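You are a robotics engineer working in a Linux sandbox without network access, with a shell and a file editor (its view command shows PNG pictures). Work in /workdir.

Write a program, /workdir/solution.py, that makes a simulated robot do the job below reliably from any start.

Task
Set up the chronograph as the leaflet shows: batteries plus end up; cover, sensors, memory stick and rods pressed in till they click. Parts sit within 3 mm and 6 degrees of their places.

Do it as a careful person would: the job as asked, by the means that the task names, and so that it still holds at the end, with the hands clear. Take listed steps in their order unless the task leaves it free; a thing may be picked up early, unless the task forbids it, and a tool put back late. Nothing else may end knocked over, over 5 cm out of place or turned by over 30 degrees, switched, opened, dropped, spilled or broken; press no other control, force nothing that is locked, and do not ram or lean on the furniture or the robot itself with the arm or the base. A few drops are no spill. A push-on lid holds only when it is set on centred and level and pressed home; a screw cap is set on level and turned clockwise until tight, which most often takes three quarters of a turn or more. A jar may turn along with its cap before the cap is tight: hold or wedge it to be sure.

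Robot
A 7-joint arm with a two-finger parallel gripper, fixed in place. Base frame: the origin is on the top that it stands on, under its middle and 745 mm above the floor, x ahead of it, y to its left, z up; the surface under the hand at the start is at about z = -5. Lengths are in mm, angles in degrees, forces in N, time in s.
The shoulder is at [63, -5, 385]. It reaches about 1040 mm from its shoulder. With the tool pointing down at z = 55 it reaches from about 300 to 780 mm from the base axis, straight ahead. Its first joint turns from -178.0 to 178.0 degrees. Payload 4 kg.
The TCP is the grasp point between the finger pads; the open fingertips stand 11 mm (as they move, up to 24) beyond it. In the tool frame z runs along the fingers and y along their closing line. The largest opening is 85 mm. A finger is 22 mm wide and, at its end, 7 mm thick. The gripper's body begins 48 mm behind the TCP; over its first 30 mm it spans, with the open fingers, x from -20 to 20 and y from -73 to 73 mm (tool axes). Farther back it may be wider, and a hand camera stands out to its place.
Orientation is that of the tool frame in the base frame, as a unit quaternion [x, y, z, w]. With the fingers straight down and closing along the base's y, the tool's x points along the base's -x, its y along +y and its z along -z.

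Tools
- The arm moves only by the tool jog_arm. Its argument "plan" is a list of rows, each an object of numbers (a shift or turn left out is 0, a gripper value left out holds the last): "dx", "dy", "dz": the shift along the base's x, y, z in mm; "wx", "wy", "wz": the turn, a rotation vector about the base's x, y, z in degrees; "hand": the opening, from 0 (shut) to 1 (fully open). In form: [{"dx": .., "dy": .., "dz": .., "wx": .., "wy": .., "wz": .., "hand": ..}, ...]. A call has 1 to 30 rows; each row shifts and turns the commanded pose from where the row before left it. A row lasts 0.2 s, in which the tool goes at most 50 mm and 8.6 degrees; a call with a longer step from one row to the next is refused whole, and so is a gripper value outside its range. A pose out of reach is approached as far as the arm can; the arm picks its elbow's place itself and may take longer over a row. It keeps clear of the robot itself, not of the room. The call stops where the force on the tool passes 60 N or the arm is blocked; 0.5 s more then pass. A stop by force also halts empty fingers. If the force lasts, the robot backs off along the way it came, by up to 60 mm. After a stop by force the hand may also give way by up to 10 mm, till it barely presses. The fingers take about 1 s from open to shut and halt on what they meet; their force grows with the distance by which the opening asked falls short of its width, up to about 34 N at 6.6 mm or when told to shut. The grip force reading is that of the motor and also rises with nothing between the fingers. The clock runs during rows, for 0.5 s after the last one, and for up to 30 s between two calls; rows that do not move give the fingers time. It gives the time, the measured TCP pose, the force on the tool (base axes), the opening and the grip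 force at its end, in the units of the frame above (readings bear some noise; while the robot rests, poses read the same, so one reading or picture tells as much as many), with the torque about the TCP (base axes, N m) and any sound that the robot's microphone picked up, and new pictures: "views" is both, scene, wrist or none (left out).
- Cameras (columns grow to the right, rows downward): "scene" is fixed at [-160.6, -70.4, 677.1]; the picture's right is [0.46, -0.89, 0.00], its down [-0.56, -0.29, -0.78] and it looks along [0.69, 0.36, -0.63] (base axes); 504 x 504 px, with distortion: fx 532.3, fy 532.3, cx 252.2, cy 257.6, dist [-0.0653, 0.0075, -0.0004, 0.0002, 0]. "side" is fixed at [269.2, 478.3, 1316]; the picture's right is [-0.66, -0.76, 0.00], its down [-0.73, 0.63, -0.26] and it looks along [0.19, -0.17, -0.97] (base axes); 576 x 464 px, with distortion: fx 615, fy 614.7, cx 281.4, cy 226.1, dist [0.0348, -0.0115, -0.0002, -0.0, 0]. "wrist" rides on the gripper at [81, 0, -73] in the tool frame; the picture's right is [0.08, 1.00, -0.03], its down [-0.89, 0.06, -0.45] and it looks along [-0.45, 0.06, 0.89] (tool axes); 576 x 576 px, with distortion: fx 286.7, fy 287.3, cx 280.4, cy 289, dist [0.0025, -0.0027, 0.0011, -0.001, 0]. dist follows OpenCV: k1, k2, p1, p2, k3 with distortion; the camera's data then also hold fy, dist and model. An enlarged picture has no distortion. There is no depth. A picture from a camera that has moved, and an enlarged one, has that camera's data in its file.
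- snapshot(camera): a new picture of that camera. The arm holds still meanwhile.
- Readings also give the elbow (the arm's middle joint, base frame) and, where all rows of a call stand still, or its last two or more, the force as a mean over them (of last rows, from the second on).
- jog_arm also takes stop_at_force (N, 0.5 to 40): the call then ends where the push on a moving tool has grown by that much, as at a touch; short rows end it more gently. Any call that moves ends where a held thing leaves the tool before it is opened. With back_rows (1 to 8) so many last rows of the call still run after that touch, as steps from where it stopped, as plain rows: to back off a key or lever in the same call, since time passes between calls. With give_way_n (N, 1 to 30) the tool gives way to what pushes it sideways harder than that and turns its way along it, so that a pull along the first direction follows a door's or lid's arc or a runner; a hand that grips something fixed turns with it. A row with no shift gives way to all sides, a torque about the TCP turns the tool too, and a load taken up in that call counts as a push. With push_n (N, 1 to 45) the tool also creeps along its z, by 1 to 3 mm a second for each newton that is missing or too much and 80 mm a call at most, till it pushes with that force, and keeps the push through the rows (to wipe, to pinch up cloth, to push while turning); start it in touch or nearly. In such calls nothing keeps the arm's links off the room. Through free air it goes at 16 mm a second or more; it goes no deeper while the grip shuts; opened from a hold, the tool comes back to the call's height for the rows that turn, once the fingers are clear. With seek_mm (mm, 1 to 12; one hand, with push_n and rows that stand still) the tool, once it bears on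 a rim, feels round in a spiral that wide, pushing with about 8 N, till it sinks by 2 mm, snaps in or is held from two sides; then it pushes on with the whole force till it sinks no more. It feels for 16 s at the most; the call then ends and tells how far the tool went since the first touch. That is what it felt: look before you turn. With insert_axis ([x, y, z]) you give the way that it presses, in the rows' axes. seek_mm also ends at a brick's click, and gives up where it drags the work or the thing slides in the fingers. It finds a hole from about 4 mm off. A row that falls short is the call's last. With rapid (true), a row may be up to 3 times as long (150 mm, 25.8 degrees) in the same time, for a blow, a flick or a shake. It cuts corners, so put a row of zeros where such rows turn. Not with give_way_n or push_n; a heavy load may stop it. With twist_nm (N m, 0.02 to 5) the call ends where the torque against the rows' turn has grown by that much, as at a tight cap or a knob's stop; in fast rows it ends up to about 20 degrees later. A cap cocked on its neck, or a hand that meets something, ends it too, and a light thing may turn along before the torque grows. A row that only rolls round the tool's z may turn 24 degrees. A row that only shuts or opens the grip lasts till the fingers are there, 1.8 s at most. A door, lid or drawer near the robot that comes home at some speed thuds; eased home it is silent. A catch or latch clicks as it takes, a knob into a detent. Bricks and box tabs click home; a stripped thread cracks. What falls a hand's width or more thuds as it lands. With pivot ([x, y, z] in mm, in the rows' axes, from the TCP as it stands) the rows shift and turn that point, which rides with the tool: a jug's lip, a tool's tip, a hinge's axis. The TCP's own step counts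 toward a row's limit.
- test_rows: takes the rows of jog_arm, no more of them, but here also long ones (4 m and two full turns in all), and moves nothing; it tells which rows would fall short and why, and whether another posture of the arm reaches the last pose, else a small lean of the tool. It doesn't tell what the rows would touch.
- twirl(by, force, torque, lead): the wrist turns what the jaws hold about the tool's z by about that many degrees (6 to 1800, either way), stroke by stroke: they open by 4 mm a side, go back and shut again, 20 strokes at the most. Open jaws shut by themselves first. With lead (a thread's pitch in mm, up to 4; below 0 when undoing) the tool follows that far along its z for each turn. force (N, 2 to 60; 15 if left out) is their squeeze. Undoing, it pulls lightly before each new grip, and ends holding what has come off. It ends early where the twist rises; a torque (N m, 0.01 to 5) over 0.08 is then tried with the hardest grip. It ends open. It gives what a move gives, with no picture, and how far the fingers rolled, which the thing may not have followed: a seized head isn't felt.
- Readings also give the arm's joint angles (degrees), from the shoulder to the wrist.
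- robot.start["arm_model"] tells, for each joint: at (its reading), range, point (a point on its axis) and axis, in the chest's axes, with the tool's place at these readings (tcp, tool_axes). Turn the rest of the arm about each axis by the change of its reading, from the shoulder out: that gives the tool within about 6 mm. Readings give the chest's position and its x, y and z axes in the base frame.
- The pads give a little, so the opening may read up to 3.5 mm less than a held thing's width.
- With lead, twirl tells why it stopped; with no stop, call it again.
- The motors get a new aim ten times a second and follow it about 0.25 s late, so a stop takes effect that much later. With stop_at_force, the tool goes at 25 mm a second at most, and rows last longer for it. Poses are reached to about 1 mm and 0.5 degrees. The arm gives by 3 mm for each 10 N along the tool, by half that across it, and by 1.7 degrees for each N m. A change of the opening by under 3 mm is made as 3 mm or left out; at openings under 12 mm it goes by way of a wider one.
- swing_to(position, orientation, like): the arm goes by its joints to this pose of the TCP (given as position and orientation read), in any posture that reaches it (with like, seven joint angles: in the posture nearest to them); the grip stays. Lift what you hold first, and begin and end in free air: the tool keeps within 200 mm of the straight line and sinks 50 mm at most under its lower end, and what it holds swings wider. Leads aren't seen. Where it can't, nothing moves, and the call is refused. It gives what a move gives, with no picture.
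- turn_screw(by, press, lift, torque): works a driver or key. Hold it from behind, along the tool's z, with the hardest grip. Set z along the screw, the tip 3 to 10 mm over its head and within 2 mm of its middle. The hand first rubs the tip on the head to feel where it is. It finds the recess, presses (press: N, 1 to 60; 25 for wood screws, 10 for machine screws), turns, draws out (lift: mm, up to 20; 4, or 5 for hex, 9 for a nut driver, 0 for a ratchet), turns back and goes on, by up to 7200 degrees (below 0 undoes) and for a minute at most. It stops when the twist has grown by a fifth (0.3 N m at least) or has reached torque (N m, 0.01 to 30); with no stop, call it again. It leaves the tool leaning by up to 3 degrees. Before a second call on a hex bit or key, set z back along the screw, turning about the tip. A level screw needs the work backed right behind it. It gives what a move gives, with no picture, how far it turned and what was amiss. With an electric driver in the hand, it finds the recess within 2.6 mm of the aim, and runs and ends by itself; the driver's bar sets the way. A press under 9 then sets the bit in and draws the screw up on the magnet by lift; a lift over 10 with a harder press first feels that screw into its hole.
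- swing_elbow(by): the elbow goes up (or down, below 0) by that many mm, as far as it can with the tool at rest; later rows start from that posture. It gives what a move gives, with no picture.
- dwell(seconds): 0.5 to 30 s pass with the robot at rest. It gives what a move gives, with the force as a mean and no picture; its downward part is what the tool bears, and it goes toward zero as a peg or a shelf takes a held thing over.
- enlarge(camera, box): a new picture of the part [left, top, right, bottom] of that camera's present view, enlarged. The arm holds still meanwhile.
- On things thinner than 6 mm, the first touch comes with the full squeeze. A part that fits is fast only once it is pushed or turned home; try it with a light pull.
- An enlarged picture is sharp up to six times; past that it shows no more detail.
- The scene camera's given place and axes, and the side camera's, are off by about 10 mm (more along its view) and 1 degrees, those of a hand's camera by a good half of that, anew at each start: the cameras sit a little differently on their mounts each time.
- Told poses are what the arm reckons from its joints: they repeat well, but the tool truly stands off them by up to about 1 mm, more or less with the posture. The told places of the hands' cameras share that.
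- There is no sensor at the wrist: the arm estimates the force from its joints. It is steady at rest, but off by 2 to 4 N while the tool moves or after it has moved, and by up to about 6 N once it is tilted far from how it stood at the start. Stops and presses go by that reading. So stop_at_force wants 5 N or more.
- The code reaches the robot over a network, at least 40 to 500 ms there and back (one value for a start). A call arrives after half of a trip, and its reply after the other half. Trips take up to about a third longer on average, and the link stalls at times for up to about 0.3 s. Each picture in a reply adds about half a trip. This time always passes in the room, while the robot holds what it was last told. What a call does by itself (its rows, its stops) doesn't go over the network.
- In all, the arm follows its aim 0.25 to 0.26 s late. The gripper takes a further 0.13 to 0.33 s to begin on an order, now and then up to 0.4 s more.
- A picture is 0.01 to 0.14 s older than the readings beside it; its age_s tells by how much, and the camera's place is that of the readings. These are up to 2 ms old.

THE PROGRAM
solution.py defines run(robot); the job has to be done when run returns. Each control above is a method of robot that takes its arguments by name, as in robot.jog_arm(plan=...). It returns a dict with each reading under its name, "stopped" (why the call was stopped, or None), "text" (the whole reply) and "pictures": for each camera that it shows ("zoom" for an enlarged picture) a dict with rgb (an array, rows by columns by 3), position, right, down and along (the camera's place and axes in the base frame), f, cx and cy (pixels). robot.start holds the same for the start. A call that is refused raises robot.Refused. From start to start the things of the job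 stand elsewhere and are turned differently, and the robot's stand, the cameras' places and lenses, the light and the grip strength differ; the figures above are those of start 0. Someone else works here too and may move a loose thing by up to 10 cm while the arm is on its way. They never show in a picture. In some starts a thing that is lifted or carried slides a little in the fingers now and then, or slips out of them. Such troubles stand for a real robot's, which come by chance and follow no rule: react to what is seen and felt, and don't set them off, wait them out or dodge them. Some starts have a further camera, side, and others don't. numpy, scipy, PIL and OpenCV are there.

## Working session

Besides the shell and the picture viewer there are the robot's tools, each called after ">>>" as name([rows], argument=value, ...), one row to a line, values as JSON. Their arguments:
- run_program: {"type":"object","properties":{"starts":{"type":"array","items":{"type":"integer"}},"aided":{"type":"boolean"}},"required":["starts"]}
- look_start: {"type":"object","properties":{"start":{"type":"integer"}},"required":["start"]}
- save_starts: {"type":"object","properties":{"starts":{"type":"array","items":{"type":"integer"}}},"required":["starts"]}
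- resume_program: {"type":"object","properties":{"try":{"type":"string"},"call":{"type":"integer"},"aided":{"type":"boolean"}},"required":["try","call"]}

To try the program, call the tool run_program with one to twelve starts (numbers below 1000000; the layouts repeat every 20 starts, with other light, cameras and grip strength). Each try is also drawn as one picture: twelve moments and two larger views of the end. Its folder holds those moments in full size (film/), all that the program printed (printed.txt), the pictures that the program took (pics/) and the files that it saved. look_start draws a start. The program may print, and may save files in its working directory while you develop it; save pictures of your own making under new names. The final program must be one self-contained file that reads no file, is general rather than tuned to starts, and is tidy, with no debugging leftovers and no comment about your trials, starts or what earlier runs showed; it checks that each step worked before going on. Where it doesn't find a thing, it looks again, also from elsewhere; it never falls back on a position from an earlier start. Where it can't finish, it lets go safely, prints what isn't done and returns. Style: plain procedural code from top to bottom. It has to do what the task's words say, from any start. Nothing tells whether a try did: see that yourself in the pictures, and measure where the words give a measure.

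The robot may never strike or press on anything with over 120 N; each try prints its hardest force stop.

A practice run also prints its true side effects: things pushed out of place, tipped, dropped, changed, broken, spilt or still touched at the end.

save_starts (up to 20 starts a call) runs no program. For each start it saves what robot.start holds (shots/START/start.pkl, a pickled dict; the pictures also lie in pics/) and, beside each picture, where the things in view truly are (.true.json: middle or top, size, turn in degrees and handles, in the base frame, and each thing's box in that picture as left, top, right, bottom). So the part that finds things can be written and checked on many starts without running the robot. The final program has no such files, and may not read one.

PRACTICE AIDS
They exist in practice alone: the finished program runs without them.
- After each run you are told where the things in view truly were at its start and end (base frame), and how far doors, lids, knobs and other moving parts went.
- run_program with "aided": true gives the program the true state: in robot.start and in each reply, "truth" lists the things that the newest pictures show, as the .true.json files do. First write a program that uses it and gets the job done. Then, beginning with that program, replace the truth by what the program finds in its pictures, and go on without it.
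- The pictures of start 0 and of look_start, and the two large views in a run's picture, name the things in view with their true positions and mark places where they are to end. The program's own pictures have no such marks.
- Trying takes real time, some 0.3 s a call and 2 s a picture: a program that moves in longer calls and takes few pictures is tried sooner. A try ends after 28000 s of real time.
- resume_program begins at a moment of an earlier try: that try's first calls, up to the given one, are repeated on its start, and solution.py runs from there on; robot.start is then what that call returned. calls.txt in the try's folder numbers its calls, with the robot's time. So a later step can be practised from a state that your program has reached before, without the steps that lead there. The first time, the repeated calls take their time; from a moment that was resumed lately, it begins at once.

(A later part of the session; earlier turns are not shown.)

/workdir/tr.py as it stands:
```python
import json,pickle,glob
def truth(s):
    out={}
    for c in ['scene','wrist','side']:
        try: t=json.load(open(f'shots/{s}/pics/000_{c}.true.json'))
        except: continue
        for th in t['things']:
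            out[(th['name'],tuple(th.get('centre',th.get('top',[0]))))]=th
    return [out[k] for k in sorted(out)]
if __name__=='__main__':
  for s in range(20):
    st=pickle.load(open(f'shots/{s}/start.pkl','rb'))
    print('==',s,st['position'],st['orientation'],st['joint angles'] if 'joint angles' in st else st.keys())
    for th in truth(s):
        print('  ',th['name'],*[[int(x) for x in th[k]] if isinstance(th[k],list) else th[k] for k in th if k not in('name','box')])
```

```bash
cd /workdir; python3 -c "
from tr import *
import numpy as np
for s in range(20):
    st=pickle.load(open(f'shots/{s}/start.pkl','rb'))
    w=st['pictures']['wrist']
    print('==',s,st['position'],st['joint angles'],'cam',np.round(w['position']-st['position']),np.round(w['along'],2),np.round(w['right'],2),w['f'])
    o=''
    for th in truth(s):
        if 'tilt' not in th or 'rod' in th['name']: continue
        n=th['name'].replace('chronograph ','').replace(' sensor','').replace('battery cover','cover').replace('battery','bat').replace('light ','')
        o+=f\"{n}({th['centre'][0]:.0f},{th['centre'][1]:.0f}\"+(f\";{th['yaw']:.0f}\" if n in('base','leaflet','parts block') else '')+(f' T{th[\"tilt\"]}' if th['tilt'] else '')+(f' L{th[\"size\"][0]:.0f} z{th[\"foot_top_z\"][0]:.0f}' if n=='base' else '')+') '
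    print('   ',o)
"
```

```text
== 0 [405.7, 263.5, 264.3] [29.4, 26.5, -11.0, 100.9, 6.1, 53.1, 137.1] cam [-82.   2.  74.] [ 0.44  0.06 -0.89] [-0.08  1.    0.03] 286.7
    bat(349,390) bat(609,463) bat(706,165) cover(323,121) base(267,292;176 L291 z-5) leaflet(382,567;4) parts block(663,331;14) green(551,439) screen(467,222) screen(540,292) memory stick(708,260) red(657,488) 
== 1 [565.2, 144.7, 256.9] [-5.3, 42.8, -38.2, 81.7, 27.6, 65.1, 142.8] cam [-83.   5.  76.] [ 0.42 -0.03 -0.91] [ 0.    1.   -0.03] 273.0
    bat(519,194) bat(533,240) bat(596,-50) cover(392,109) base(285,271;-7 L294 z-10) leaflet(417,514;-2) parts block(723,211;3) green(847,316) screen(456,355) screen(598,236) memory stick(755,132) red(677,353) 
== 2 [356.3, -316.8, 268.8] [-43.5, 25.4, 5.1, 101.1, -2.7, 53.7, -130.3] cam [-81.   2.  74.] [ 0.5  -0.07 -0.86] [ 0.11  0.99 -0.01] 250.0
    bat(445,-30) bat(661,-71) bat(782,-133) cover(179,-13) base(327,184;-31 L280 z-1) parts block(564,-209;-25) green(609,-12) screen(486,-50) screen(581,113) memory stick(555,-290) red(674,-266) 
== 3 [538.0, -77.9, 354.9] [20.0, 31.2, 48.4, 83.2, -23.5, 76.1, -150.0] cam [-84.  -2.  78.] [ 0.4   0.01 -0.92] [-0.02  1.   -0.  ] 277.5
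    bat(513,-21) bat(585,-41) bat(720,-290) cover(422,-78) base(381,109;-33 L285 z-3) leaflet(581,197;-31) parts block(681,-172;-35) green(776,52) screen(445,-217) screen(778,-250) memory stick(658,-251) red(597,-376) 
== 4 [519.9, -159.1, 315.1] [7.3, 32.5, 42.9, 87.2, -23.0, 69.3, -140.7] cam [-79.  -0.  78.] [ 0.47 -0.04 -0.88] [-0.03  1.   -0.07] 252.0
    bat(120,-309) bat(181,-418) bat(410,-144) cover(156,114) base(276,163;-80 L307 z-5) leaflet(567,-17;-81) parts block(310,-265;-80) green(470,-293) screen(328,-117) screen(397,-43) memory stick(232,-308) red(308,-359) 
== 5 [105.7, 447.2, 296.4] [78.0, 25.6, -8.6, 95.1, 4.3, 59.6, 92.0] cam [-80.   7.  75.] [ 0.47  0.02 -0.88] [-0.05  1.    0.  ] 301.8
    bat(392,457) bat(406,510) bat(658,327) cover(83,389) base(137,294;11 L322 z-2) leaflet(236,594;12) green(613,503) screen(360,324) screen(711,195) memory stick(583,257) red(329,445) reducer ring(-79,336) 
== 6 [173.7, 466.5, 275.1] [71.7, 30.5, -6.8, 91.1, 4.1, 58.6, 100.3] cam [-78.  -2.  75.] [ 0.45 -0.05 -0.89] [ 0.09  1.   -0.01] 286.3
    bat(353,350) bat(432,339) bat(675,268) cover(158,145) base(142,277;172 L320 z-1) leaflet(282,558;5) green(566,472) keeper bar(-136,420) screen(359,145) screen(434,427) memory stick(584,200) red(668,82) 
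== 7 [494.9, -35.9, 329.4] [31.0, 27.5, 53.4, 95.9, -23.4, 68.6, -151.9] cam [-84.   6.  77.] [ 0.51 -0.02 -0.86] [-0.08  0.99 -0.07] 306.0
    bat(503,324) bat(745,51) bat(803,310) cover(343,78) base(324,285;-171 L300 z-1) parts block(644,122;-1) green(711,283) screen(540,247) screen(796,-50) memory stick(672,39) red(616,360) 
== 8 [515.4, -172.3, 270.1] [3.1, 34.7, 38.4, 91.4, -23.7, 62.1, -138.4] cam [-81.  -3.  74.] [ 0.36  0.06 -0.93] [-0.01  1.    0.06] 285.4
    bat(536,248) bat(596,149) bat(764,49) cover(262,110) base(331,237;-3 L307 z-2) parts block(678,-25;-14) green(722,154) screen(530,112) screen(590,17) memory stick(685,-113) red(802,-20) 
== 9 [555.3, -15.5, 274.7] [-36.0, 48.8, -65.3, 86.6, 45.5, 73.9, 145.3] cam [-82.   5.  73.] [ 0.41 -0.01 -0.91] [0.1  1.   0.03] 284.4
    bat(502,84) bat(656,-114) bat(805,-394) cover(318,-161) base(369,-20;-27 L286 z-4) leaflet(720,59;-44) parts block(694,-243;-33) green(596,-65) screen(547,-176) screen(587,-221) memory stick(674,-323) red(882,-276) 
== 10 [286.7, 382.4, 263.4] [53.6, 27.5, -8.1, 99.1, 4.7, 53.8, 116.4] cam [-76.   8.  74.] [ 0.47  0.04 -0.88] [0.06 1.   0.08] 269.4
    bat(510,199) bat(570,324) bat(935,215) cover(365,76) base(338,216;-6 L301 z-6) green(767,298) keeper bar(108,434) screen(553,78) screen(606,212) memory stick(765,22) red(723,-87) reducer ring(140,340) 
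== 11 [524.3, -118.2, 294.3] [13.4, 33.3, 44.3, 90.9, -24.9, 65.9, -143.5] cam [-78.  -4.  76.] [ 0.47  0.05 -0.88] [-0.02  1.    0.04] 281.1
    bat(317,-403) bat(450,-220) bat(501,-254) cover(188,57) base(302,131;-76 L319 z-6) leaflet(528,51;-79) parts block(302,-277;-83) green(373,-377) screen(259,-122) screen(382,-122) memory stick(219,-317) red(218,-408) 
== 12 [541.7, 47.5, 262.9] [-28.1, 46.2, -60.5, 90.1, 42.2, 69.0, 139.4] cam [-75.   4.  72.] [ 0.5   0.   -0.86] [-0.09  1.   -0.05] 275.2
    bat(351,152) bat(546,352) bat(771,279) cover(353,366) base(256,266;-8 L311 z-7) parts block(647,194;5) green(723,-10) screen(450,239) screen(526,242) memory stick(684,112) red(670,27) 
== 13 [514.9, 164.2, 328.1] [-8.6, 35.6, -48.3, 84.1, 27.2, 72.4, 137.4] cam [-80.   3.  78.] [ 0.5   0.01 -0.87] [-0.02  1.    0.  ] 257.2
    bat(476,471) bat(642,477) bat(697,178) cover(216,435) base(121,307;16 L289 z-3) parts block(441,305;6) green(542,548) screen(304,414) screen(343,287) memory stick(475,229) red(672,248) 
== 14 [541.5, 47.9, 295.5] [-27.8, 42.7, -59.7, 87.3, 38.0, 71.9, 142.8] cam [-84.   0.  76.] [ 0.37 -0.03 -0.93] [-0.08  0.99 -0.06] 285.1
    bat(609,250) bat(769,247) bat(776,-101) cover(462,286) base(321,184;-15 L308 z-1) leaflet(558,427;-13) parts block(732,85;-10) green(683,-87) screen(521,180) screen(608,126) memory stick(745,-3) red(835,109) 
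== 15 [521.1, -153.7, 267.6] [7.2, 35.6, 41.4, 91.7, -25.7, 62.6, -139.1] cam [-84.  -1.  78.] [ 0.38  0.03 -0.92] [0.   1.   0.04] 252.1
    bat(162,31) bat(200,-368) bat(219,-399) cover(403,-12) base(290,135;-87 L318 z-5) leaflet(580,-1;-83) parts block(281,-272;-82) green(421,-368) screen(336,-118) screen(468,-248) memory stick(199,-313) red(186,-39) 
== 16 [533.8, -102.1, 303.4] [18.9, 35.5, 51.6, 88.9, -29.1, 69.8, -142.2] cam [-82.  -3.  80.] [ 0.39  0.04 -0.92] [-0.11  0.99 -0.01] 291.0
    bat(504,261) bat(746,389) bat(766,84) cover(398,410) base(327,288;-1 L311 z-7) green(816,151) screen(531,369) screen(590,222) memory stick(736,165) red(850,368) 
== 17 [454.5, 297.9, 343.1] [26.5, 29.2, -16.6, 80.8, 8.4, 71.2, 136.3] cam [-76.  -4.  75.] [ 0.45 -0.04 -0.89] [ 0.09  1.   -0.  ] 282.5
    bat(509,411) bat(734,362) bat(751,279) cover(295,180) base(197,290;-3 L293 z-10) leaflet(386,571;0) parts block(566,180;38) green(638,387) screen(309,399) screen(418,347) memory stick(637,133) red(773,241) 
== 18 [481.1, 252.0, 338.9] [14.0, 30.5, -27.3, 81.8, 14.3, 71.0, 137.3] cam [-75.   2.  68.] [ 0.43 -0.01 -0.9 ] [-0.04  1.   -0.03] 266.3
    bat(342,110) bat(567,-232) bat(662,-99) cover(209,73) base(223,256;137 L301 z-1) leaflet(479,342;-32) parts block(534,17;-26) green(401,70) screen(266,-5) screen(423,173) memory stick(523,-69) red(725,4) 
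== 19 [277.4, 366.4, 349.6] [56.0, 19.2, -4.3, 94.0, 1.5, 66.9, 119.4] cam [-84.  -4.  76.] [ 0.37  0.   -0.93] [-0.07  1.   -0.02] 271.6
    bat(536,299) bat(761,21) bat(836,130) cover(268,32) base(360,186;164 L280 z-1) leaflet(542,420;-17) green(592,45) screen(460,-6) screen(788,246) memory stick(708,7) red(772,-91) reducer ring(138,266) 
```

View /workdir/runs/002_start5/pics/000_side.png

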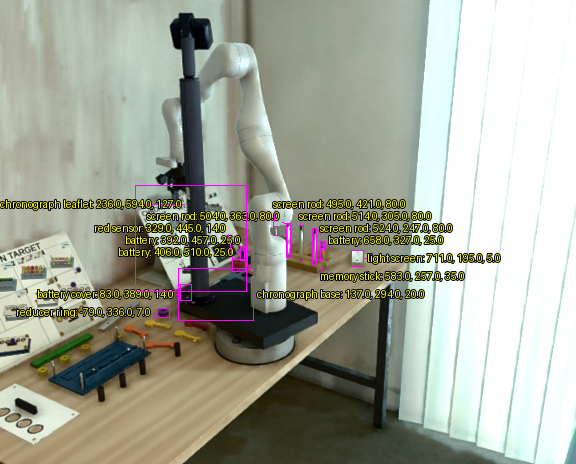

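View /tmp/m_scene.jpg

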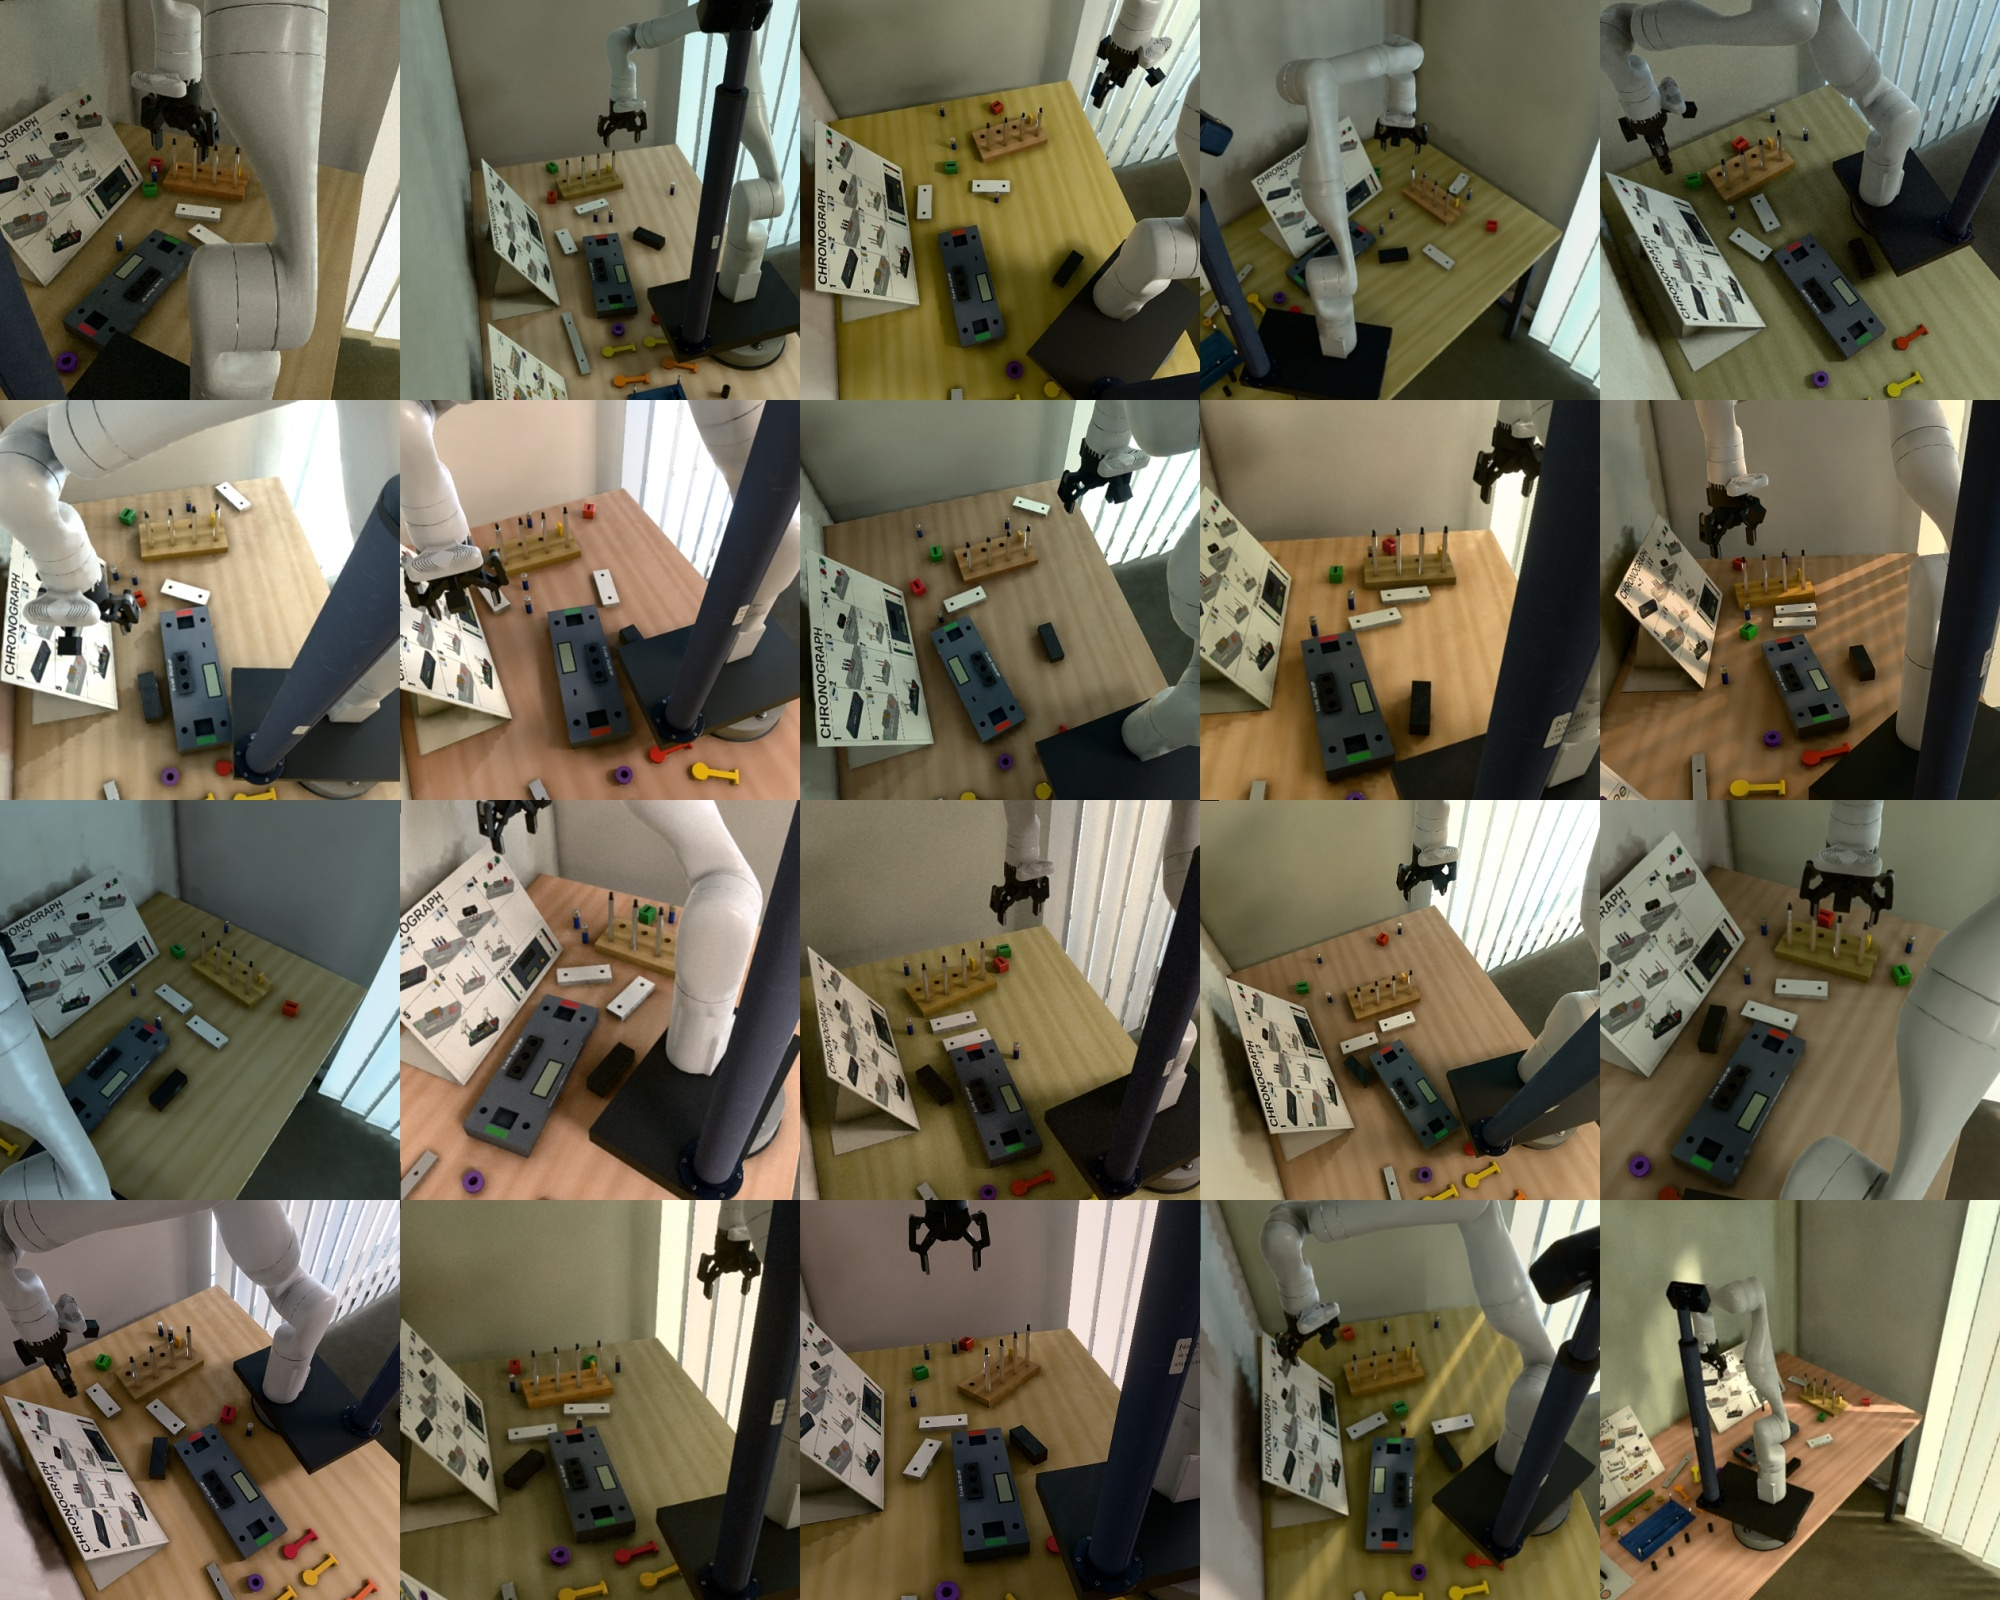

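```bash
cd /workdir; mkdir -p dev; cat > dev/lib0.py <<'E'
import numpy as np, cv2, pickle
from scipy.spatial.transform import Rotation as Rot
S={}
def down(yaw,):
    return Rot.from_euler('z',yaw,degrees=True)*Rot.from_quat([0,1,0,0])
def note(r):
    S['r']=r; return r
def pose():
    return np.array(S['r']['position'],float),Rot.from_quat(S['r']['orientation'])
def move(robot,p,R,hand=None,step=40,**kw):
    p0,R0=pose()
    d=np.array(p)-p0; w=(R*R0.inv()).as_rotvec(degrees=True)
    n=int(max(1,np.ceil(np.linalg.norm(d)/step),np.ceil(np.linalg.norm(w)/8)))
    row=dict(zip(['dx','dy','dz','wx','wy','wz'],[float(x) for x in np.r_[d,w]/n]))
    if hand is not None: row['hand']=hand
    while n>0:
        k=min(n,30); n-=k
        r=note(robot.jog_arm(plan=[row]*k,**kw))
    return r
def things(r,name):
    return [t for t in r['truth'] if t['name']==name]
E
cat dev/lib0.py > solution.py; cat >> solution.py <<'E'
def run(robot):
    note(robot.start)
    print(type(robot.start['truth']), robot.start['truth'])
    T=robot.start['truth']
    if isinstance(T,dict): T=T['things']
    get=lambda n:[t for t in T if t['name']==n]
    L=get('chronograph leaflet')[0]; c=np.array(L['centre']); y=L['yaw']
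    n=np.array([-np.sin(np.radians(y)),np.cos(np.radians(y)),0])
    r=move(robot,c-n*130+[0,0,200],down(y+90),views='both')
    print(r['text']); print(r.keys())
    for bx in [(0,100,300,400),(280,100,576,400),(140,100,440,400),(140,0,440,300),(0,0,576,576)]:
        z=robot.enlarge(camera='wrist',box=list(bx))
    print(z['text'],{k:(v if k!='rgb' else v.shape) for k,v in z['pictures']['zoom'].items()}, z.keys())
    B=get('chronograph base')[0]; c=np.array(B['centre'])
    r=move(robot,c+[0,60,200],down(y+90),views='wrist')
    print(r['text'])
    z=robot.enlarge(camera='wrist',box=[100,0,480,380])
    print(robot.test_rows(plan=[{'dx':700,'dz':-150}])['text'])
    print(robot.test_rows(plan=[{'dx':600,'dy':-300,'dz':-180},{'wz':170},{'wz':170}]))
    print([m for m in dir(robot) if not m.startswith('_')])
E
```

```text
(no output)
```

>>> run_program(starts=[0], aided=true)

```text
start 0: the program ran to its end; ended at 7 s after 10 calls; force stops 0; side effects: none; picture: runs/003_start0/film.png
truly, at the start (base frame, mm): chronograph base middle [267.0, 292.0, 14.0], turned 176.0 degrees; battery middle [706.0, 165.0, 19.0], turned 74.0 degrees; battery middle [349.0, 390.0, 19.0], turned -4.0 degrees; battery middle [609.0, 463.0, 19.0], turned 88.0 degrees; light screen middle [467.0, 222.0, 1.0], turned -15.0 degrees; light screen middle [540.0, 292.0, 1.0], turned 18.0 degrees; green sensor middle [551.0, 439.0, 9.0], turned -145.0 degrees; red sensor middle [657.0, 488.0, 9.0], turned -161.0 degrees; battery cover middle [323.0, 121.0, 10.0], turned -31.0 degrees; memory stick middle [708.0, 260.0, 28.0], turned -170.0 degrees; screen rod middle [656.0, 247.0, 69.0], turned -86.0 degrees; screen rod middle [643.0, 299.0, 69.0],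 turned 61.0 degrees; screen rod middle [630.0, 351.0, 69.0], turned 41.0 degrees; screen rod middle [617.0, 402.0, 69.0], turned 86.0 degrees; chronograph leaflet middle [382.0, 567.0, 124.0], turned 4.0 degrees; chronograph parts block middle [663.0, 331.0, 6.0], turned 14.0 degrees
truly, at the end (base frame, mm): chronograph base middle [267.0, 292.0, 14.0], turned 176.0 degrees; battery middle [706.0, 165.0, 19.0], turned 74.0 degrees; battery middle [349.0, 390.0, 19.0], turned -4.0 degrees; battery middle [609.0, 463.0, 19.0], turned 88.0 degrees; light screen middle [467.0, 222.0, 1.0], turned -15.0 degrees; light screen middle [540.0, 292.0, 1.0], turned 18.0 degrees; green sensor middle [551.0, 439.0, 9.0], turned -145.0 degrees; red sensor middle [657.0, 488.0, 9.0], turned -161.0 degrees; battery cover middle [323.0, 121.0, 10.0], turned -31.0 degrees; memory stick middle [708.0, 260.0, 28.0], turned -170.0 degrees; screen rod middle [656.0, 247.0, 69.0], turned -86.0 degrees; screen rod middle [643.0, 299.0, 69.0], turned 61.0 degrees; screen rod middle [630.0, 351.0, 69.0], turned 41.0 degrees; screen rod middle [617.0, 402.0, 69.0], turned 86.0 degrees; chronograph leaflet middle [382.0, 567.0, 124.0], turned 4.0 degrees; reducer ring middle [73.0, 301.0, 4.0], turned -123.0 degrees
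short': 'row 1, 2, 3 (row 1: joint 7 at its end (1 is at the shoulder); short by 499.0 mm and 0.0 degrees; no clear posture reaches the last pose from here; it does with the tool turned by [-8.0, -29.0, 0.0] degrees about the base axes)', 'truth': [{'name': 'chronograph base', 'centre': [267.0, 292.0, 14.0], 'size': [291.0, 107.0, 40.0], 'yaw': 176.0, 'tilt': 0, 'foot_top_z': [-5.0, 34.0]}, {'name': 'battery', 'centre': [706.0, 165.0, 19.0], 'size': [14.0, 14.0, 49.0], 'yaw': 74.0, 'tilt': 0, 'foot_top_z': [-5.0, 43.0]}, {'name': 'battery', 'centre': [349.0, 390.0, 19.0], 'size': [14.0, 14.0, 49.0], 'yaw': -4.0, 'tilt': 0, 'foot_top_z': [-5.0, 43.0]}, {'name': 'battery', 'centre': [609.0, 463.0, 19.0], 'size': [14.0, 14.0, 49.0], 'yaw': 88.0, 'tilt': 0, 'foot_top_z': [-5.0, 43.0]}, {'name': 'light screen', 'centre': [467.0, 222.0, 1.0], 'size': [39.0, 108.0, 14.0], 'yaw': -15.0, 'tilt': 0, 'foot_top_z': [-5.0, 8.0]}, {'name': 'light screen', 'centre': [540.0, 292.0, 1.0], 'size': [39.0, 108.0, 14.0], 'yaw': 18.0, 'tilt': 0, 'foot_top_z': [-5.0, 8.0]}, {'name': 'green sensor', 'centre': [551.0, 439.0, 9.0], 'size': [29.0, 35.0, 29.0], 'yaw': -145.0, 'tilt': 0, 'foot_top_z': [-5.0, 24.0]}, {'name': 'red sensor', 'centre': [657.0, 488.0, 9.0], 'size': [29.0, 35.0, 29.0], 'yaw': -161.0, 'tilt': 0, 'foot_top_z': [-5.0, 24.0]}, {'name': 'battery cover', 'centre': [323.0, 121.0, 10.0], 'size': [94.0, 34.0, 30.0], 'yaw': -31.0, 'tilt': 0, 'foot_top_z': [-5.0, 25.0]}, {'name': 'memory stick', 'centre': [708.0, 260.0, 28.0], 'size': [17.0, 9.0, 45.0], 'yaw': -170.0, 'tilt': 0, 'foot_top_z': [6.0, 51.0]}, {'name': 'screen rod', 'centre': [656.0, 247.0, 69.0], 'size': [12.0, 12.0, 141.0], 'yaw': -86.0, 'tilt': 0, 'foot_top_z': [-2.0, 140.0]}, {'name': 'screen rod', 'centre': [643.0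, 299.0, 69.0], 'size': [12.0, 12.0, 141.0], 'yaw': 61.0, 'tilt': 0, 'foot_top_z': [-2.0, 140.0]}, {'name': 'screen rod', 'centre': [630.0, 351.0, 69.0], 'size': [12.0, 12.0, 141.0], 'yaw': 41.0, 'tilt': 0, 'foot_top_z': [-2.0, 140.0]}, {'name': 'screen rod', 'centre': [617.0, 402.0, 69.0], 'size': [12.0, 12.0, 141.0], 'yaw': 86.0, 'tilt': 0, 'foot_top_z': [-2.0, 140.0]}, {'name': 'chronograph leaflet', 'centre': [382.0, 567.0, 124.0], 'size': [411.0, 189.0, 260.0], 'yaw': 4.0, 'tilt': 0, 'foot_top_z': [-5.0, 254.0]}, {'name': 'reducer ring', 'centre': [73.0, 301.0, 4.0], 'size': [35.0, 33.0, 18.0], 'yaw': -123.0, 'tilt': 0, 'foot_top_z': [-5.0, 13.0]}], 'pictures': {}}
['Refused', 'start']
```

```bash
cd /workdir/runs/003_start0; ls -R . | head -60; cut -c1-700 printed.txt; cat calls.txt | cut -c1-200; cat pics/002_zoom.json
```

```text
.:
calls.txt
film
film.png
pics
printed.txt
solution.py

./film:
00_0s.png
01_0s.png
02_0s.png
03_4s.png
04_4s.png
05_4s.png
06_4s.png
07_4s.png
08_4s.png
09_7s.png
10_7s.png
11_7s.png

./pics:
000_scene.json
000_scene.png
000_side.json
000_side.png
000_wrist.json
000_wrist.png
001_scene.json
001_scene.png
001_wrist.json
001_wrist.png
002_zoom.json
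002_zoom.png
003_zoom.json
003_zoom.png
004_zoom.json
004_zoom.png
005_zoom.json
005_zoom.png
006_zoom.json
006_zoom.png
007_wrist.json
007_wrist.png
008_zoom.json
008_zoom.png
<class 'list'> [{'name': 'chronograph base', 'centre': [267.0, 292.0, 14.0], 'size': [291.0, 107.0, 40.0], 'yaw': 176.0, 'tilt': 0, 'foot_top_z': [-5.0, 34.0]}, {'name': 'battery', 'centre': [706.0, 165.0, 19.0], 'size': [14.0, 14.0, 49.0], 'yaw': 74.0, 'tilt': 0, 'foot_top_z': [-5.0, 43.0]}, {'name': 'battery', 'centre': [349.0, 390.0, 19.0], 'size': [14.0, 14.0, 49.0], 'yaw': -4.0, 'tilt': 0, 'foot_top_z': [-5.0, 43.0]}, {'name': 'battery', 'centre': [609.0, 463.0, 19.0], 'size': [14.0, 14.0, 49.0], 'yaw': 88.0, 'tilt': 0, 'foot_top_z': [-5.0, 43.0]}, {'name': 'light screen', 'centre': [467.0, 222.0, 1.0], 'size': [39.0, 108.0, 14.0], 'yaw': -15.0, 'tilt': 0, 'foot_top_z': [-5.0, 8.0]}, {'
time_s: 3.5
position: [391.5, 437.7, 325.0]
orientation: [0.73, -0.683, -0.002, 0.0]
contact_force: [-1.9, 0.1, 1.2]
torque: [0.05, -0.18, 0.06]
gripper_width: 85.2
grasp_force: 0.0
joint angles: [25.2, 76.3, -113.1, 69.2, 84.3, 115.9, 175.2]
elbow: [435.0, 161.0, 489.9]
joints allow a turn about the tool's z of: [360.0, 0.0]
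chest position: [0.0, -0.1, 384.7]
chest axes: [[1.0, 0.0, 0.0], [0.0, 1.0, 0.0], [0.0, 0.0, 1.0]]
dict_keys(['stopped', 'text', 'time_s', 'position', 'orientation', 'contact_force', 'torque', 'gripper_width', 'grasp_force', 'joint angles', 'elbow', "joints allow a turn about the tool's z of", 'chest position', 'chest axes', 'truth', 'pictures'])
0.99 times; it has an f, cx and cy of its own {'position': array([394.8, 356.1, 398.2]), 'right': array([-0.9896, -0.1413,  0.0289]), 'down': array([-0.1136,  0.887 ,  0.4475]), 'along': array([-0.0888,  0.4396, -0.8938]), 'f': 284.2, 'cx': 278.9, 'cy': 290.2, 'age_s': 0.018, 'rgb': (576, 576, 3)} dict_keys(['stopped', 'text', '0.99 times; it has an f, cx and cy of its own', 'truth', 'pictures'])
time_s: 6.1
position: [266.8, 352.0, 213.0]
orientation: [0.733, -0.681, 0.003, -0.001]
contact_force: [-2.3, 0.6, 0.6]
torque: [-0.15, -0.33, 0.13]
gripper_width: 85.2
grasp_force: 0.1
joint angles: [16.8, 77.6, -101.2, 108.4, 74.8, 96.7, 146.9]
elbow: [456.1, 106.1, 480.9]
joints allow a turn about the tool's z of: [360.0, -30.0]
chest position: [0.0, -0.1, 384.7]
chest axes: [[1.0, 0.0, 0.0], [0.0, 1.0, 0.0], [0.0, 0.0, 1.0]]
would fall short: row 1 (row 1: joint 7 at its end (1 is at the shoulder); short by 547.0 mm and 0.0 degrees; no clear posture reaches the last pose from here)
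{'stopped': None, 'text': 'would fall short: row 1, 2, 3 (row 1: joint 7 at its end (1 is at the shoulder); short by 499.0 mm and 0.0 degrees; no clear posture reaches the last pose from here; it does with the tool turned by [-8.0, -29.0, 0.0] degrees about the base axes)', 'would fall short': 'row 1, 2, 3 (row 1: joint 7 at its end (1 is at the shoulder); short by 499.0 mm and 0.0 degrees; no clear posture reaches the last pose from here; it does with the tool turned by [-8.0, -29.0, 0.0] degrees about the base axes)', 'truth': [{'name': 'chronograph base', 'centre': [267.0, 292.0, 14.0], 'size': [291.0, 107.0, 40.0], 'yaw': 176.0, 'tilt': 0, 'foot_top_z': [-5.0, 34.0]}, {'name': 'battery',
['Refused', 'start']
1 3.5 s jog_arm
2 3.8 s enlarge
3 4.0 s enlarge
4 4.1 s enlarge
5 4.3 s enlarge
6 4.5 s enlarge
7 6.1 s jog_arm
8 6.3 s enlarge
9 6.5 s test_rows
10 6.6 s test_rows
{"position": [395.1, 356.0, 398.1], "right": [-0.9896, -0.1411, 0.0298], "down": [-0.113, 0.8866, 0.4484], "along": [-0.0897, 0.4403, -0.8934], "f": 550.1, "cx": 537.9, "cy": 363.3, "age_s": 0.025}
```

View /workdir/runs/003_start0/film.png

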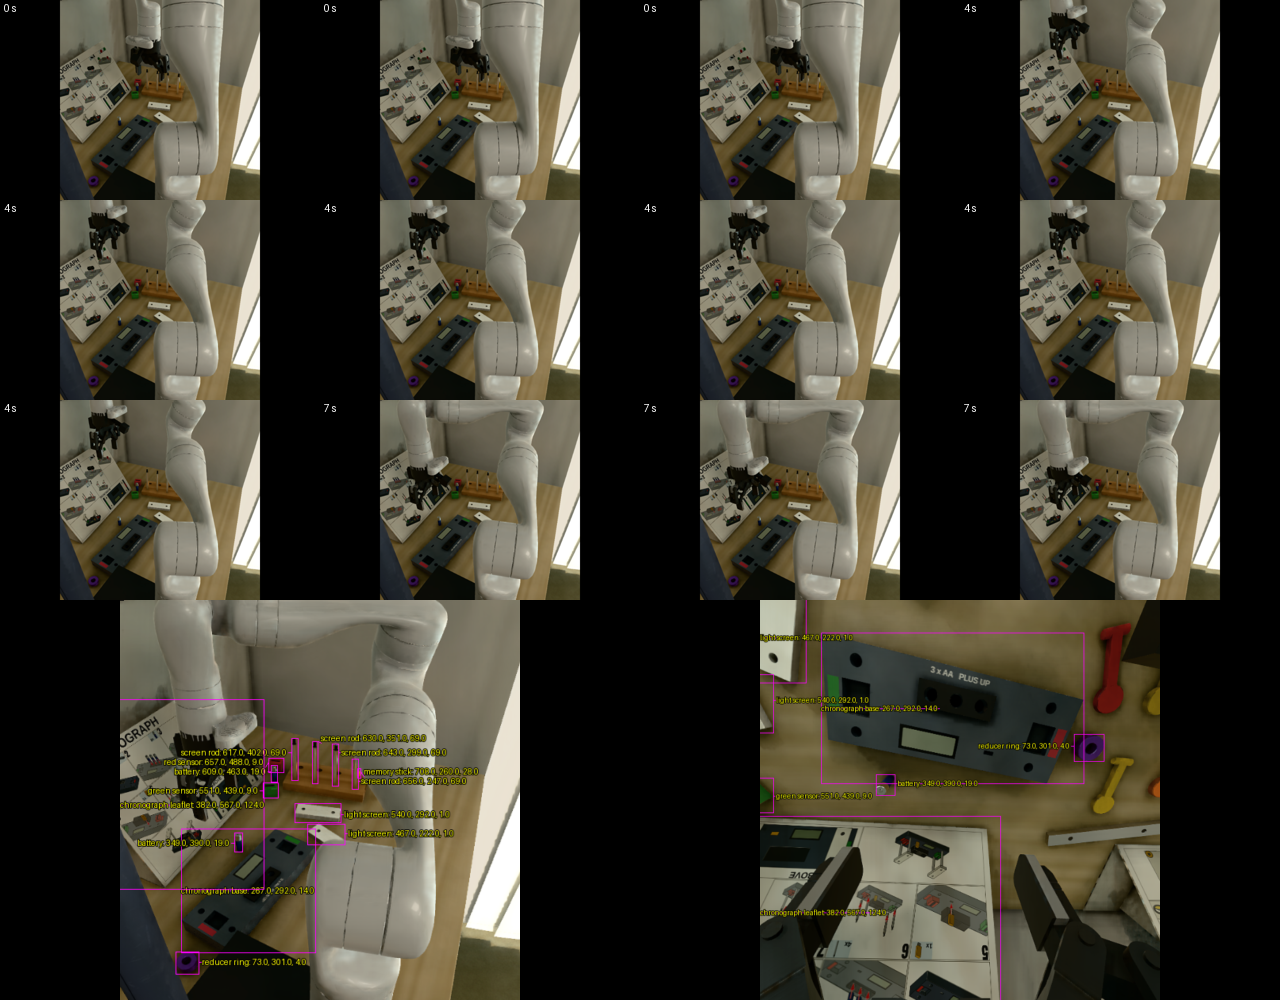

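```bash
cd /workdir; cat > mont.py <<'E'
import sys,cv2,numpy as np
def mont(files,out,cols=3,size=576,rot=False,gain=1.0,label=True):
    ims=[]
    for f in files:
        i=cv2.imread(f) if isinstance(f,str) else f
        if rot: i=i[::-1,::-1].copy()
        i=cv2.resize(i,(size,size),interpolation=cv2.INTER_AREA)
        if gain!=1: i=(255*(i/255.)**(1/gain)).astype(np.uint8)
        if isinstance(f,str) and label: cv2.putText(i,f.split('/')[-1][:-4],(3,14),0,0.5,(0,255,255),1)
        ims.append(i)
    while len(ims)%cols: ims.append(np.zeros_like(ims[0]))
    cv2.imwrite(out,np.vstack([np.hstack(ims[i:i+cols]) for i in range(0,len(ims),cols)]))
if __name__=='__main__':
    a=sys.argv[1:]; kw={}
    for x in [x for x in a if '=' in x]:
        k,v=x.split('='); kw[k]=eval(v); a.remove(x)
    mont(a,'/tmp/m.jpg',**kw)
E
python3 mont.py runs/003_start0/pics/00{2,3,4,8}_zoom.png cols=2 rot=1 gain=1.5 size=700
```

```text
(no output)
```

View /tmp/m.jpg

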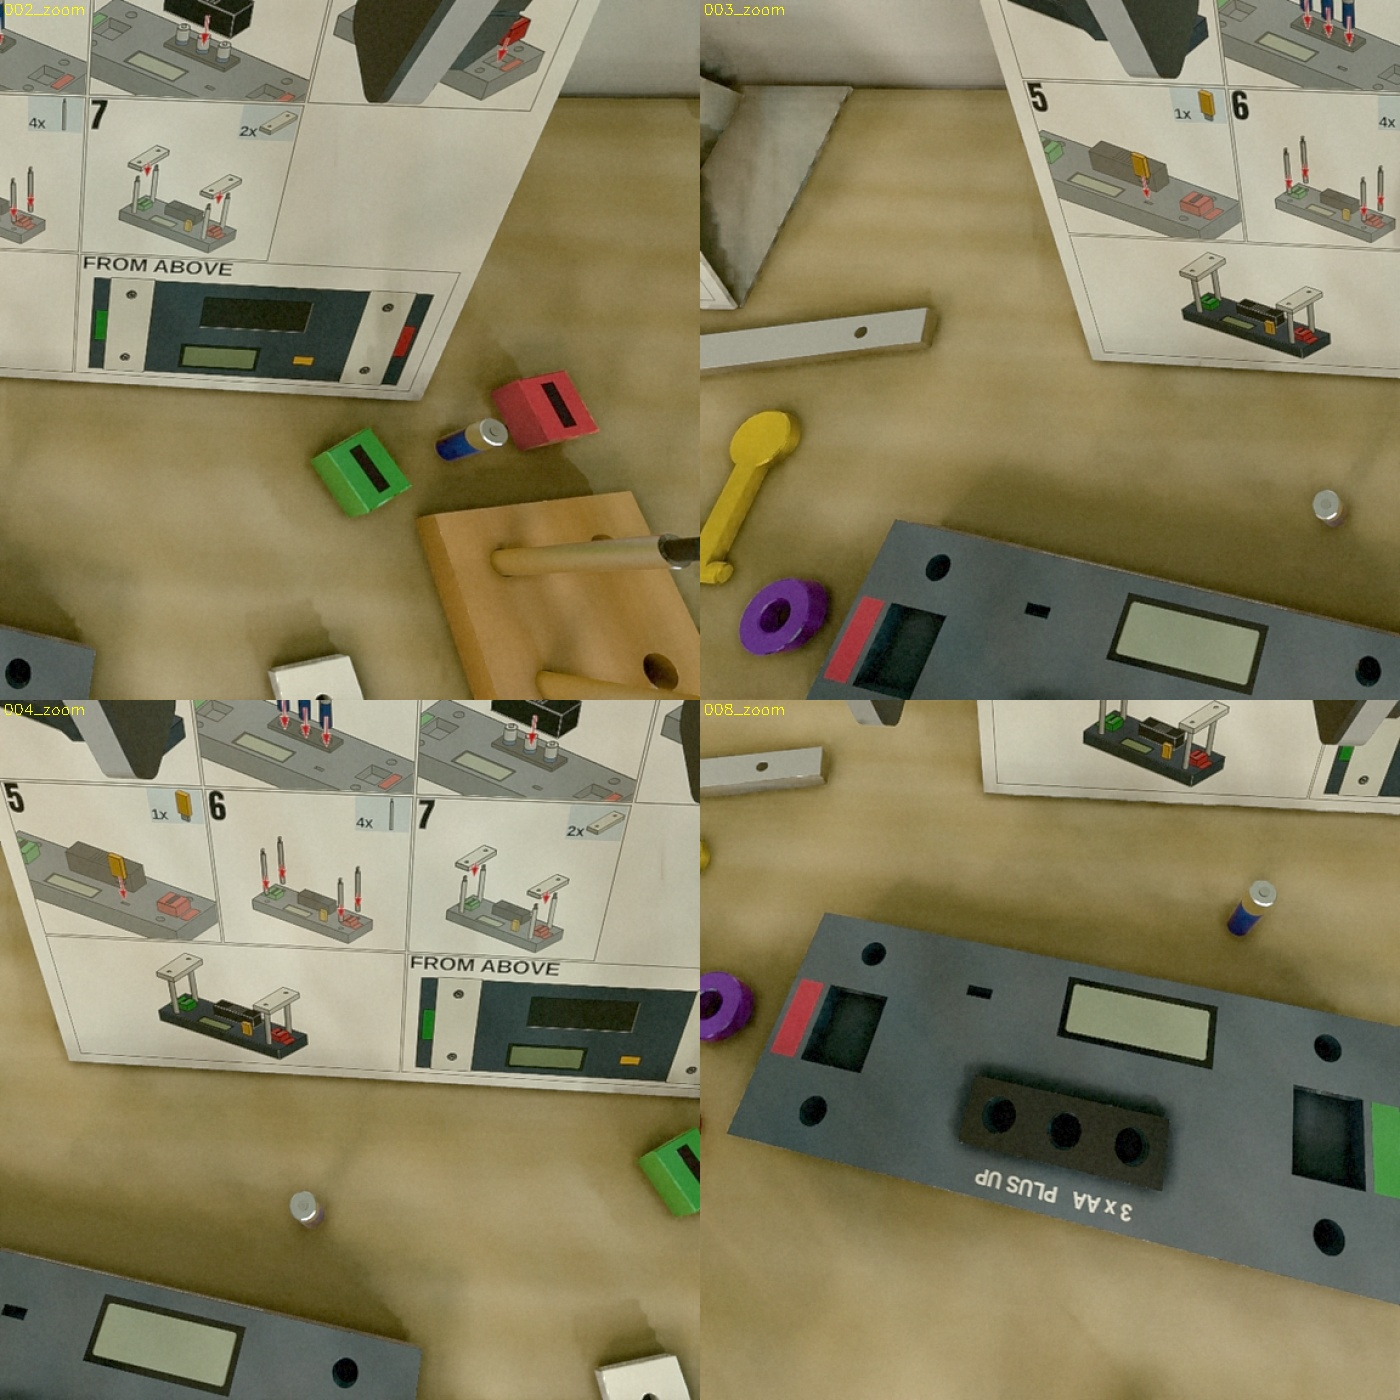

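```bash
cd /workdir; cat > dev/lib0.py <<'E'
import numpy as np, cv2, pickle
from scipy.spatial.transform import Rotation as Rot
S={'log':[]}
AX=np.array([60.,0.])
def wrap(a): return (a+180)%360-180
def rz(a): return Rot.from_euler('z',a,degrees=True).as_matrix()
def ry(a): return Rot.from_euler('y',a,degrees=True).as_matrix()
def tool(psi,tilt=0): return rz(psi)@np.diag([1.,-1,-1])@ry(tilt)
def note(r):
    S['r']=r; return r
def pose():
    return np.array(S['r']['position'],float),Rot.from_quat(S['r']['orientation']).as_matrix()
def polar(p,R):
    az=np.degrees(np.arctan2(p[1]-AX[1],p[0]-AX[0]))
    Q=rz(-az)@R
    z=Q[:,2]; ax=np.cross([0,0,-1],z); s=np.linalg.norm(ax)
    lean=ax/max(s,1e-9)*np.degrees(np.arctan2(s,-z[2]))
    x=Rot.from_rotvec(-lean,degrees=True).apply(Q[:,0])
    return np.array([az,np.hypot(*(p[:2]-AX)),p[2],np.degrees(np.arctan2(x[1],x[0])),lean[0],lean[1]])
def unpolar(c):
    p=np.r_[AX+c[1]*rz(c[0])[:2,0],c[2]]
    return p,rz(c[0])@Rot.from_rotvec([c[4],c[5],0],degrees=True).as_matrix()@tool(c[3])
def rows_of(poses):
    return [dict(zip(['dx','dy','dz','wx','wy','wz'],map(float,np.r_[b[0]-a[0],Rot.from_matrix(b[1]@a[1].T).as_rotvec(degrees=True)]))) for a,b in zip(poses,poses[1:])]
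def move(robot,p,R,hand=None,step=40,**kw):
    a=polar(*pose()); b=polar(np.array(p,float),R)
    n=1
    while True:
        rows=rows_of([unpolar(a+(b-a)*i/n) for i in range(n+1)])
        if all(np.linalg.norm([r['dx'],r['dy'],r['dz']])<step and np.linalg.norm([r['wx'],r['wy'],r['wz']])<8 for r in rows): break
        n+=1
    if hand is not None:
        for r in rows: r['hand']=hand
    if not kw: rows+=[{}]*2
    for i in range(0,len(rows),30):
        r=note(robot.jog_arm(plan=[x or {'dx':0.} for x in rows[i:i+30]],**kw))
        if r['stopped']: print('STOP',r['stopped']); break
    q,Q=pose()
    print('at',r['position'],'err',np.round(q-p,1),np.round(Rot.from_matrix(Q@R.T).as_rotvec(degrees=True),2),r['joint angles'],r['contact_force'])
    return r
def mount():
    p,R=pose(); w=S['r']['pictures']['wrist']
    S['cp']=R.T@(w['position']-p); S['cR']=R.T@np.c_[w['right'],w['down'],w['along']]; S['K']=(w['f'],w['cx'],w['cy'])
def zoom(robot,P,rad,tag=''):
    p,R=pose(); c=S['cR'].T@(R.T@(np.array(P)-p)-S['cp']); f,cx,cy=S['K']
    u=f*c[0]/c[2]+cx; v=f*c[1]/c[2]+cy; h=min(288,max(48,f*rad*np.linalg.norm(c)/c[2]**2))
    u=np.clip(u,h,576-h); v=np.clip(v,h,576-h)
    z=robot.enlarge(camera='wrist',box=[int(u-h),int(v-h),int(u-h)+int(2*h),int(v-h)+int(2*h)])
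    S['log'].append(dict(tag=tag,pic=z['pictures']['zoom'],p=p,R=R,q=S['r']['joint angles'],truth=z.get('truth')))
    return z
def aim(P,psi,tilt,dist,off=0):
    R=tool(psi,tilt); d=R@ry(-26+off)[:,2]
    return np.array(P)-d*dist-R@S['cp'],R
def save():
    pickle.dump(S['log'],open('log.pkl','wb'))
def get(T,n): return [t for t in T if t['name']==n]
E
cat dev/lib0.py > solution.py; cat >> solution.py <<'E'
def run(robot):
    note(robot.start); mount(); T=robot.start['truth']
    C=lambda n,i=0:np.array(get(T,n)[i]['centre'])
    L=C('chronograph leaflet')
    p,R=pose(); move(robot,p+[0,0,80],R)
    move(robot,*aim(L,-86,-15,330))
    zoom(robot,L,220,'leaf')
    for dx,dz in [(-150,60),(-50,60),(50,60),(150,60),(-150,-20),(-50,-20),(50,-20),(-100,-95),(100,-95)]:
        zoom(robot,L+rz(4)@[dx,dz*0.72,dz],55 if dx!=100 else 95,'leaf')
    B=C('chronograph base')+[0,0,15]
    for psi,t,d in [(-90,10,300),(-4,26,300),(86,26,270),(86,0,270),(176,20,300)]:
        move(robot,*aim(B,psi,t,d)); zoom(robot,B,165,'base')
        for dx in (-110,0,110): zoom(robot,B+rz(176)@[dx,0,0],65,'base')
    for n,i,vs in [('battery cover',0,[(120,5),(30,5),(-60,15)]),('light screen',0,[(-60,5),(0,26),(90,0)]),('green sensor',0,[(100,26),(-100,0),(0,10)]),('battery',1,[(-10,-5),(-80,0)])]:
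        for psi,t in vs:
            move(robot,*aim(C(n,i),psi,t,330)); zoom(robot,C(n,i),60 if 'cover' in n or 'screen' in n else 30,n)
    for psi,t in [(-100,-20),(-60,-15),(-20,15),(100,15)]:
        P=C('screen rod',0)*0.5+C('memory stick')*0.5
        move(robot,*aim(P,psi,t,340)); zoom(robot,C('memory stick'),30,'stick');zoom(robot,C('screen rod',0)+[0,0,55],30,'rod');zoom(robot,C('chronograph parts block')+[0,0,50],130,'block')
    save()
E
```

```text
(no output)
```

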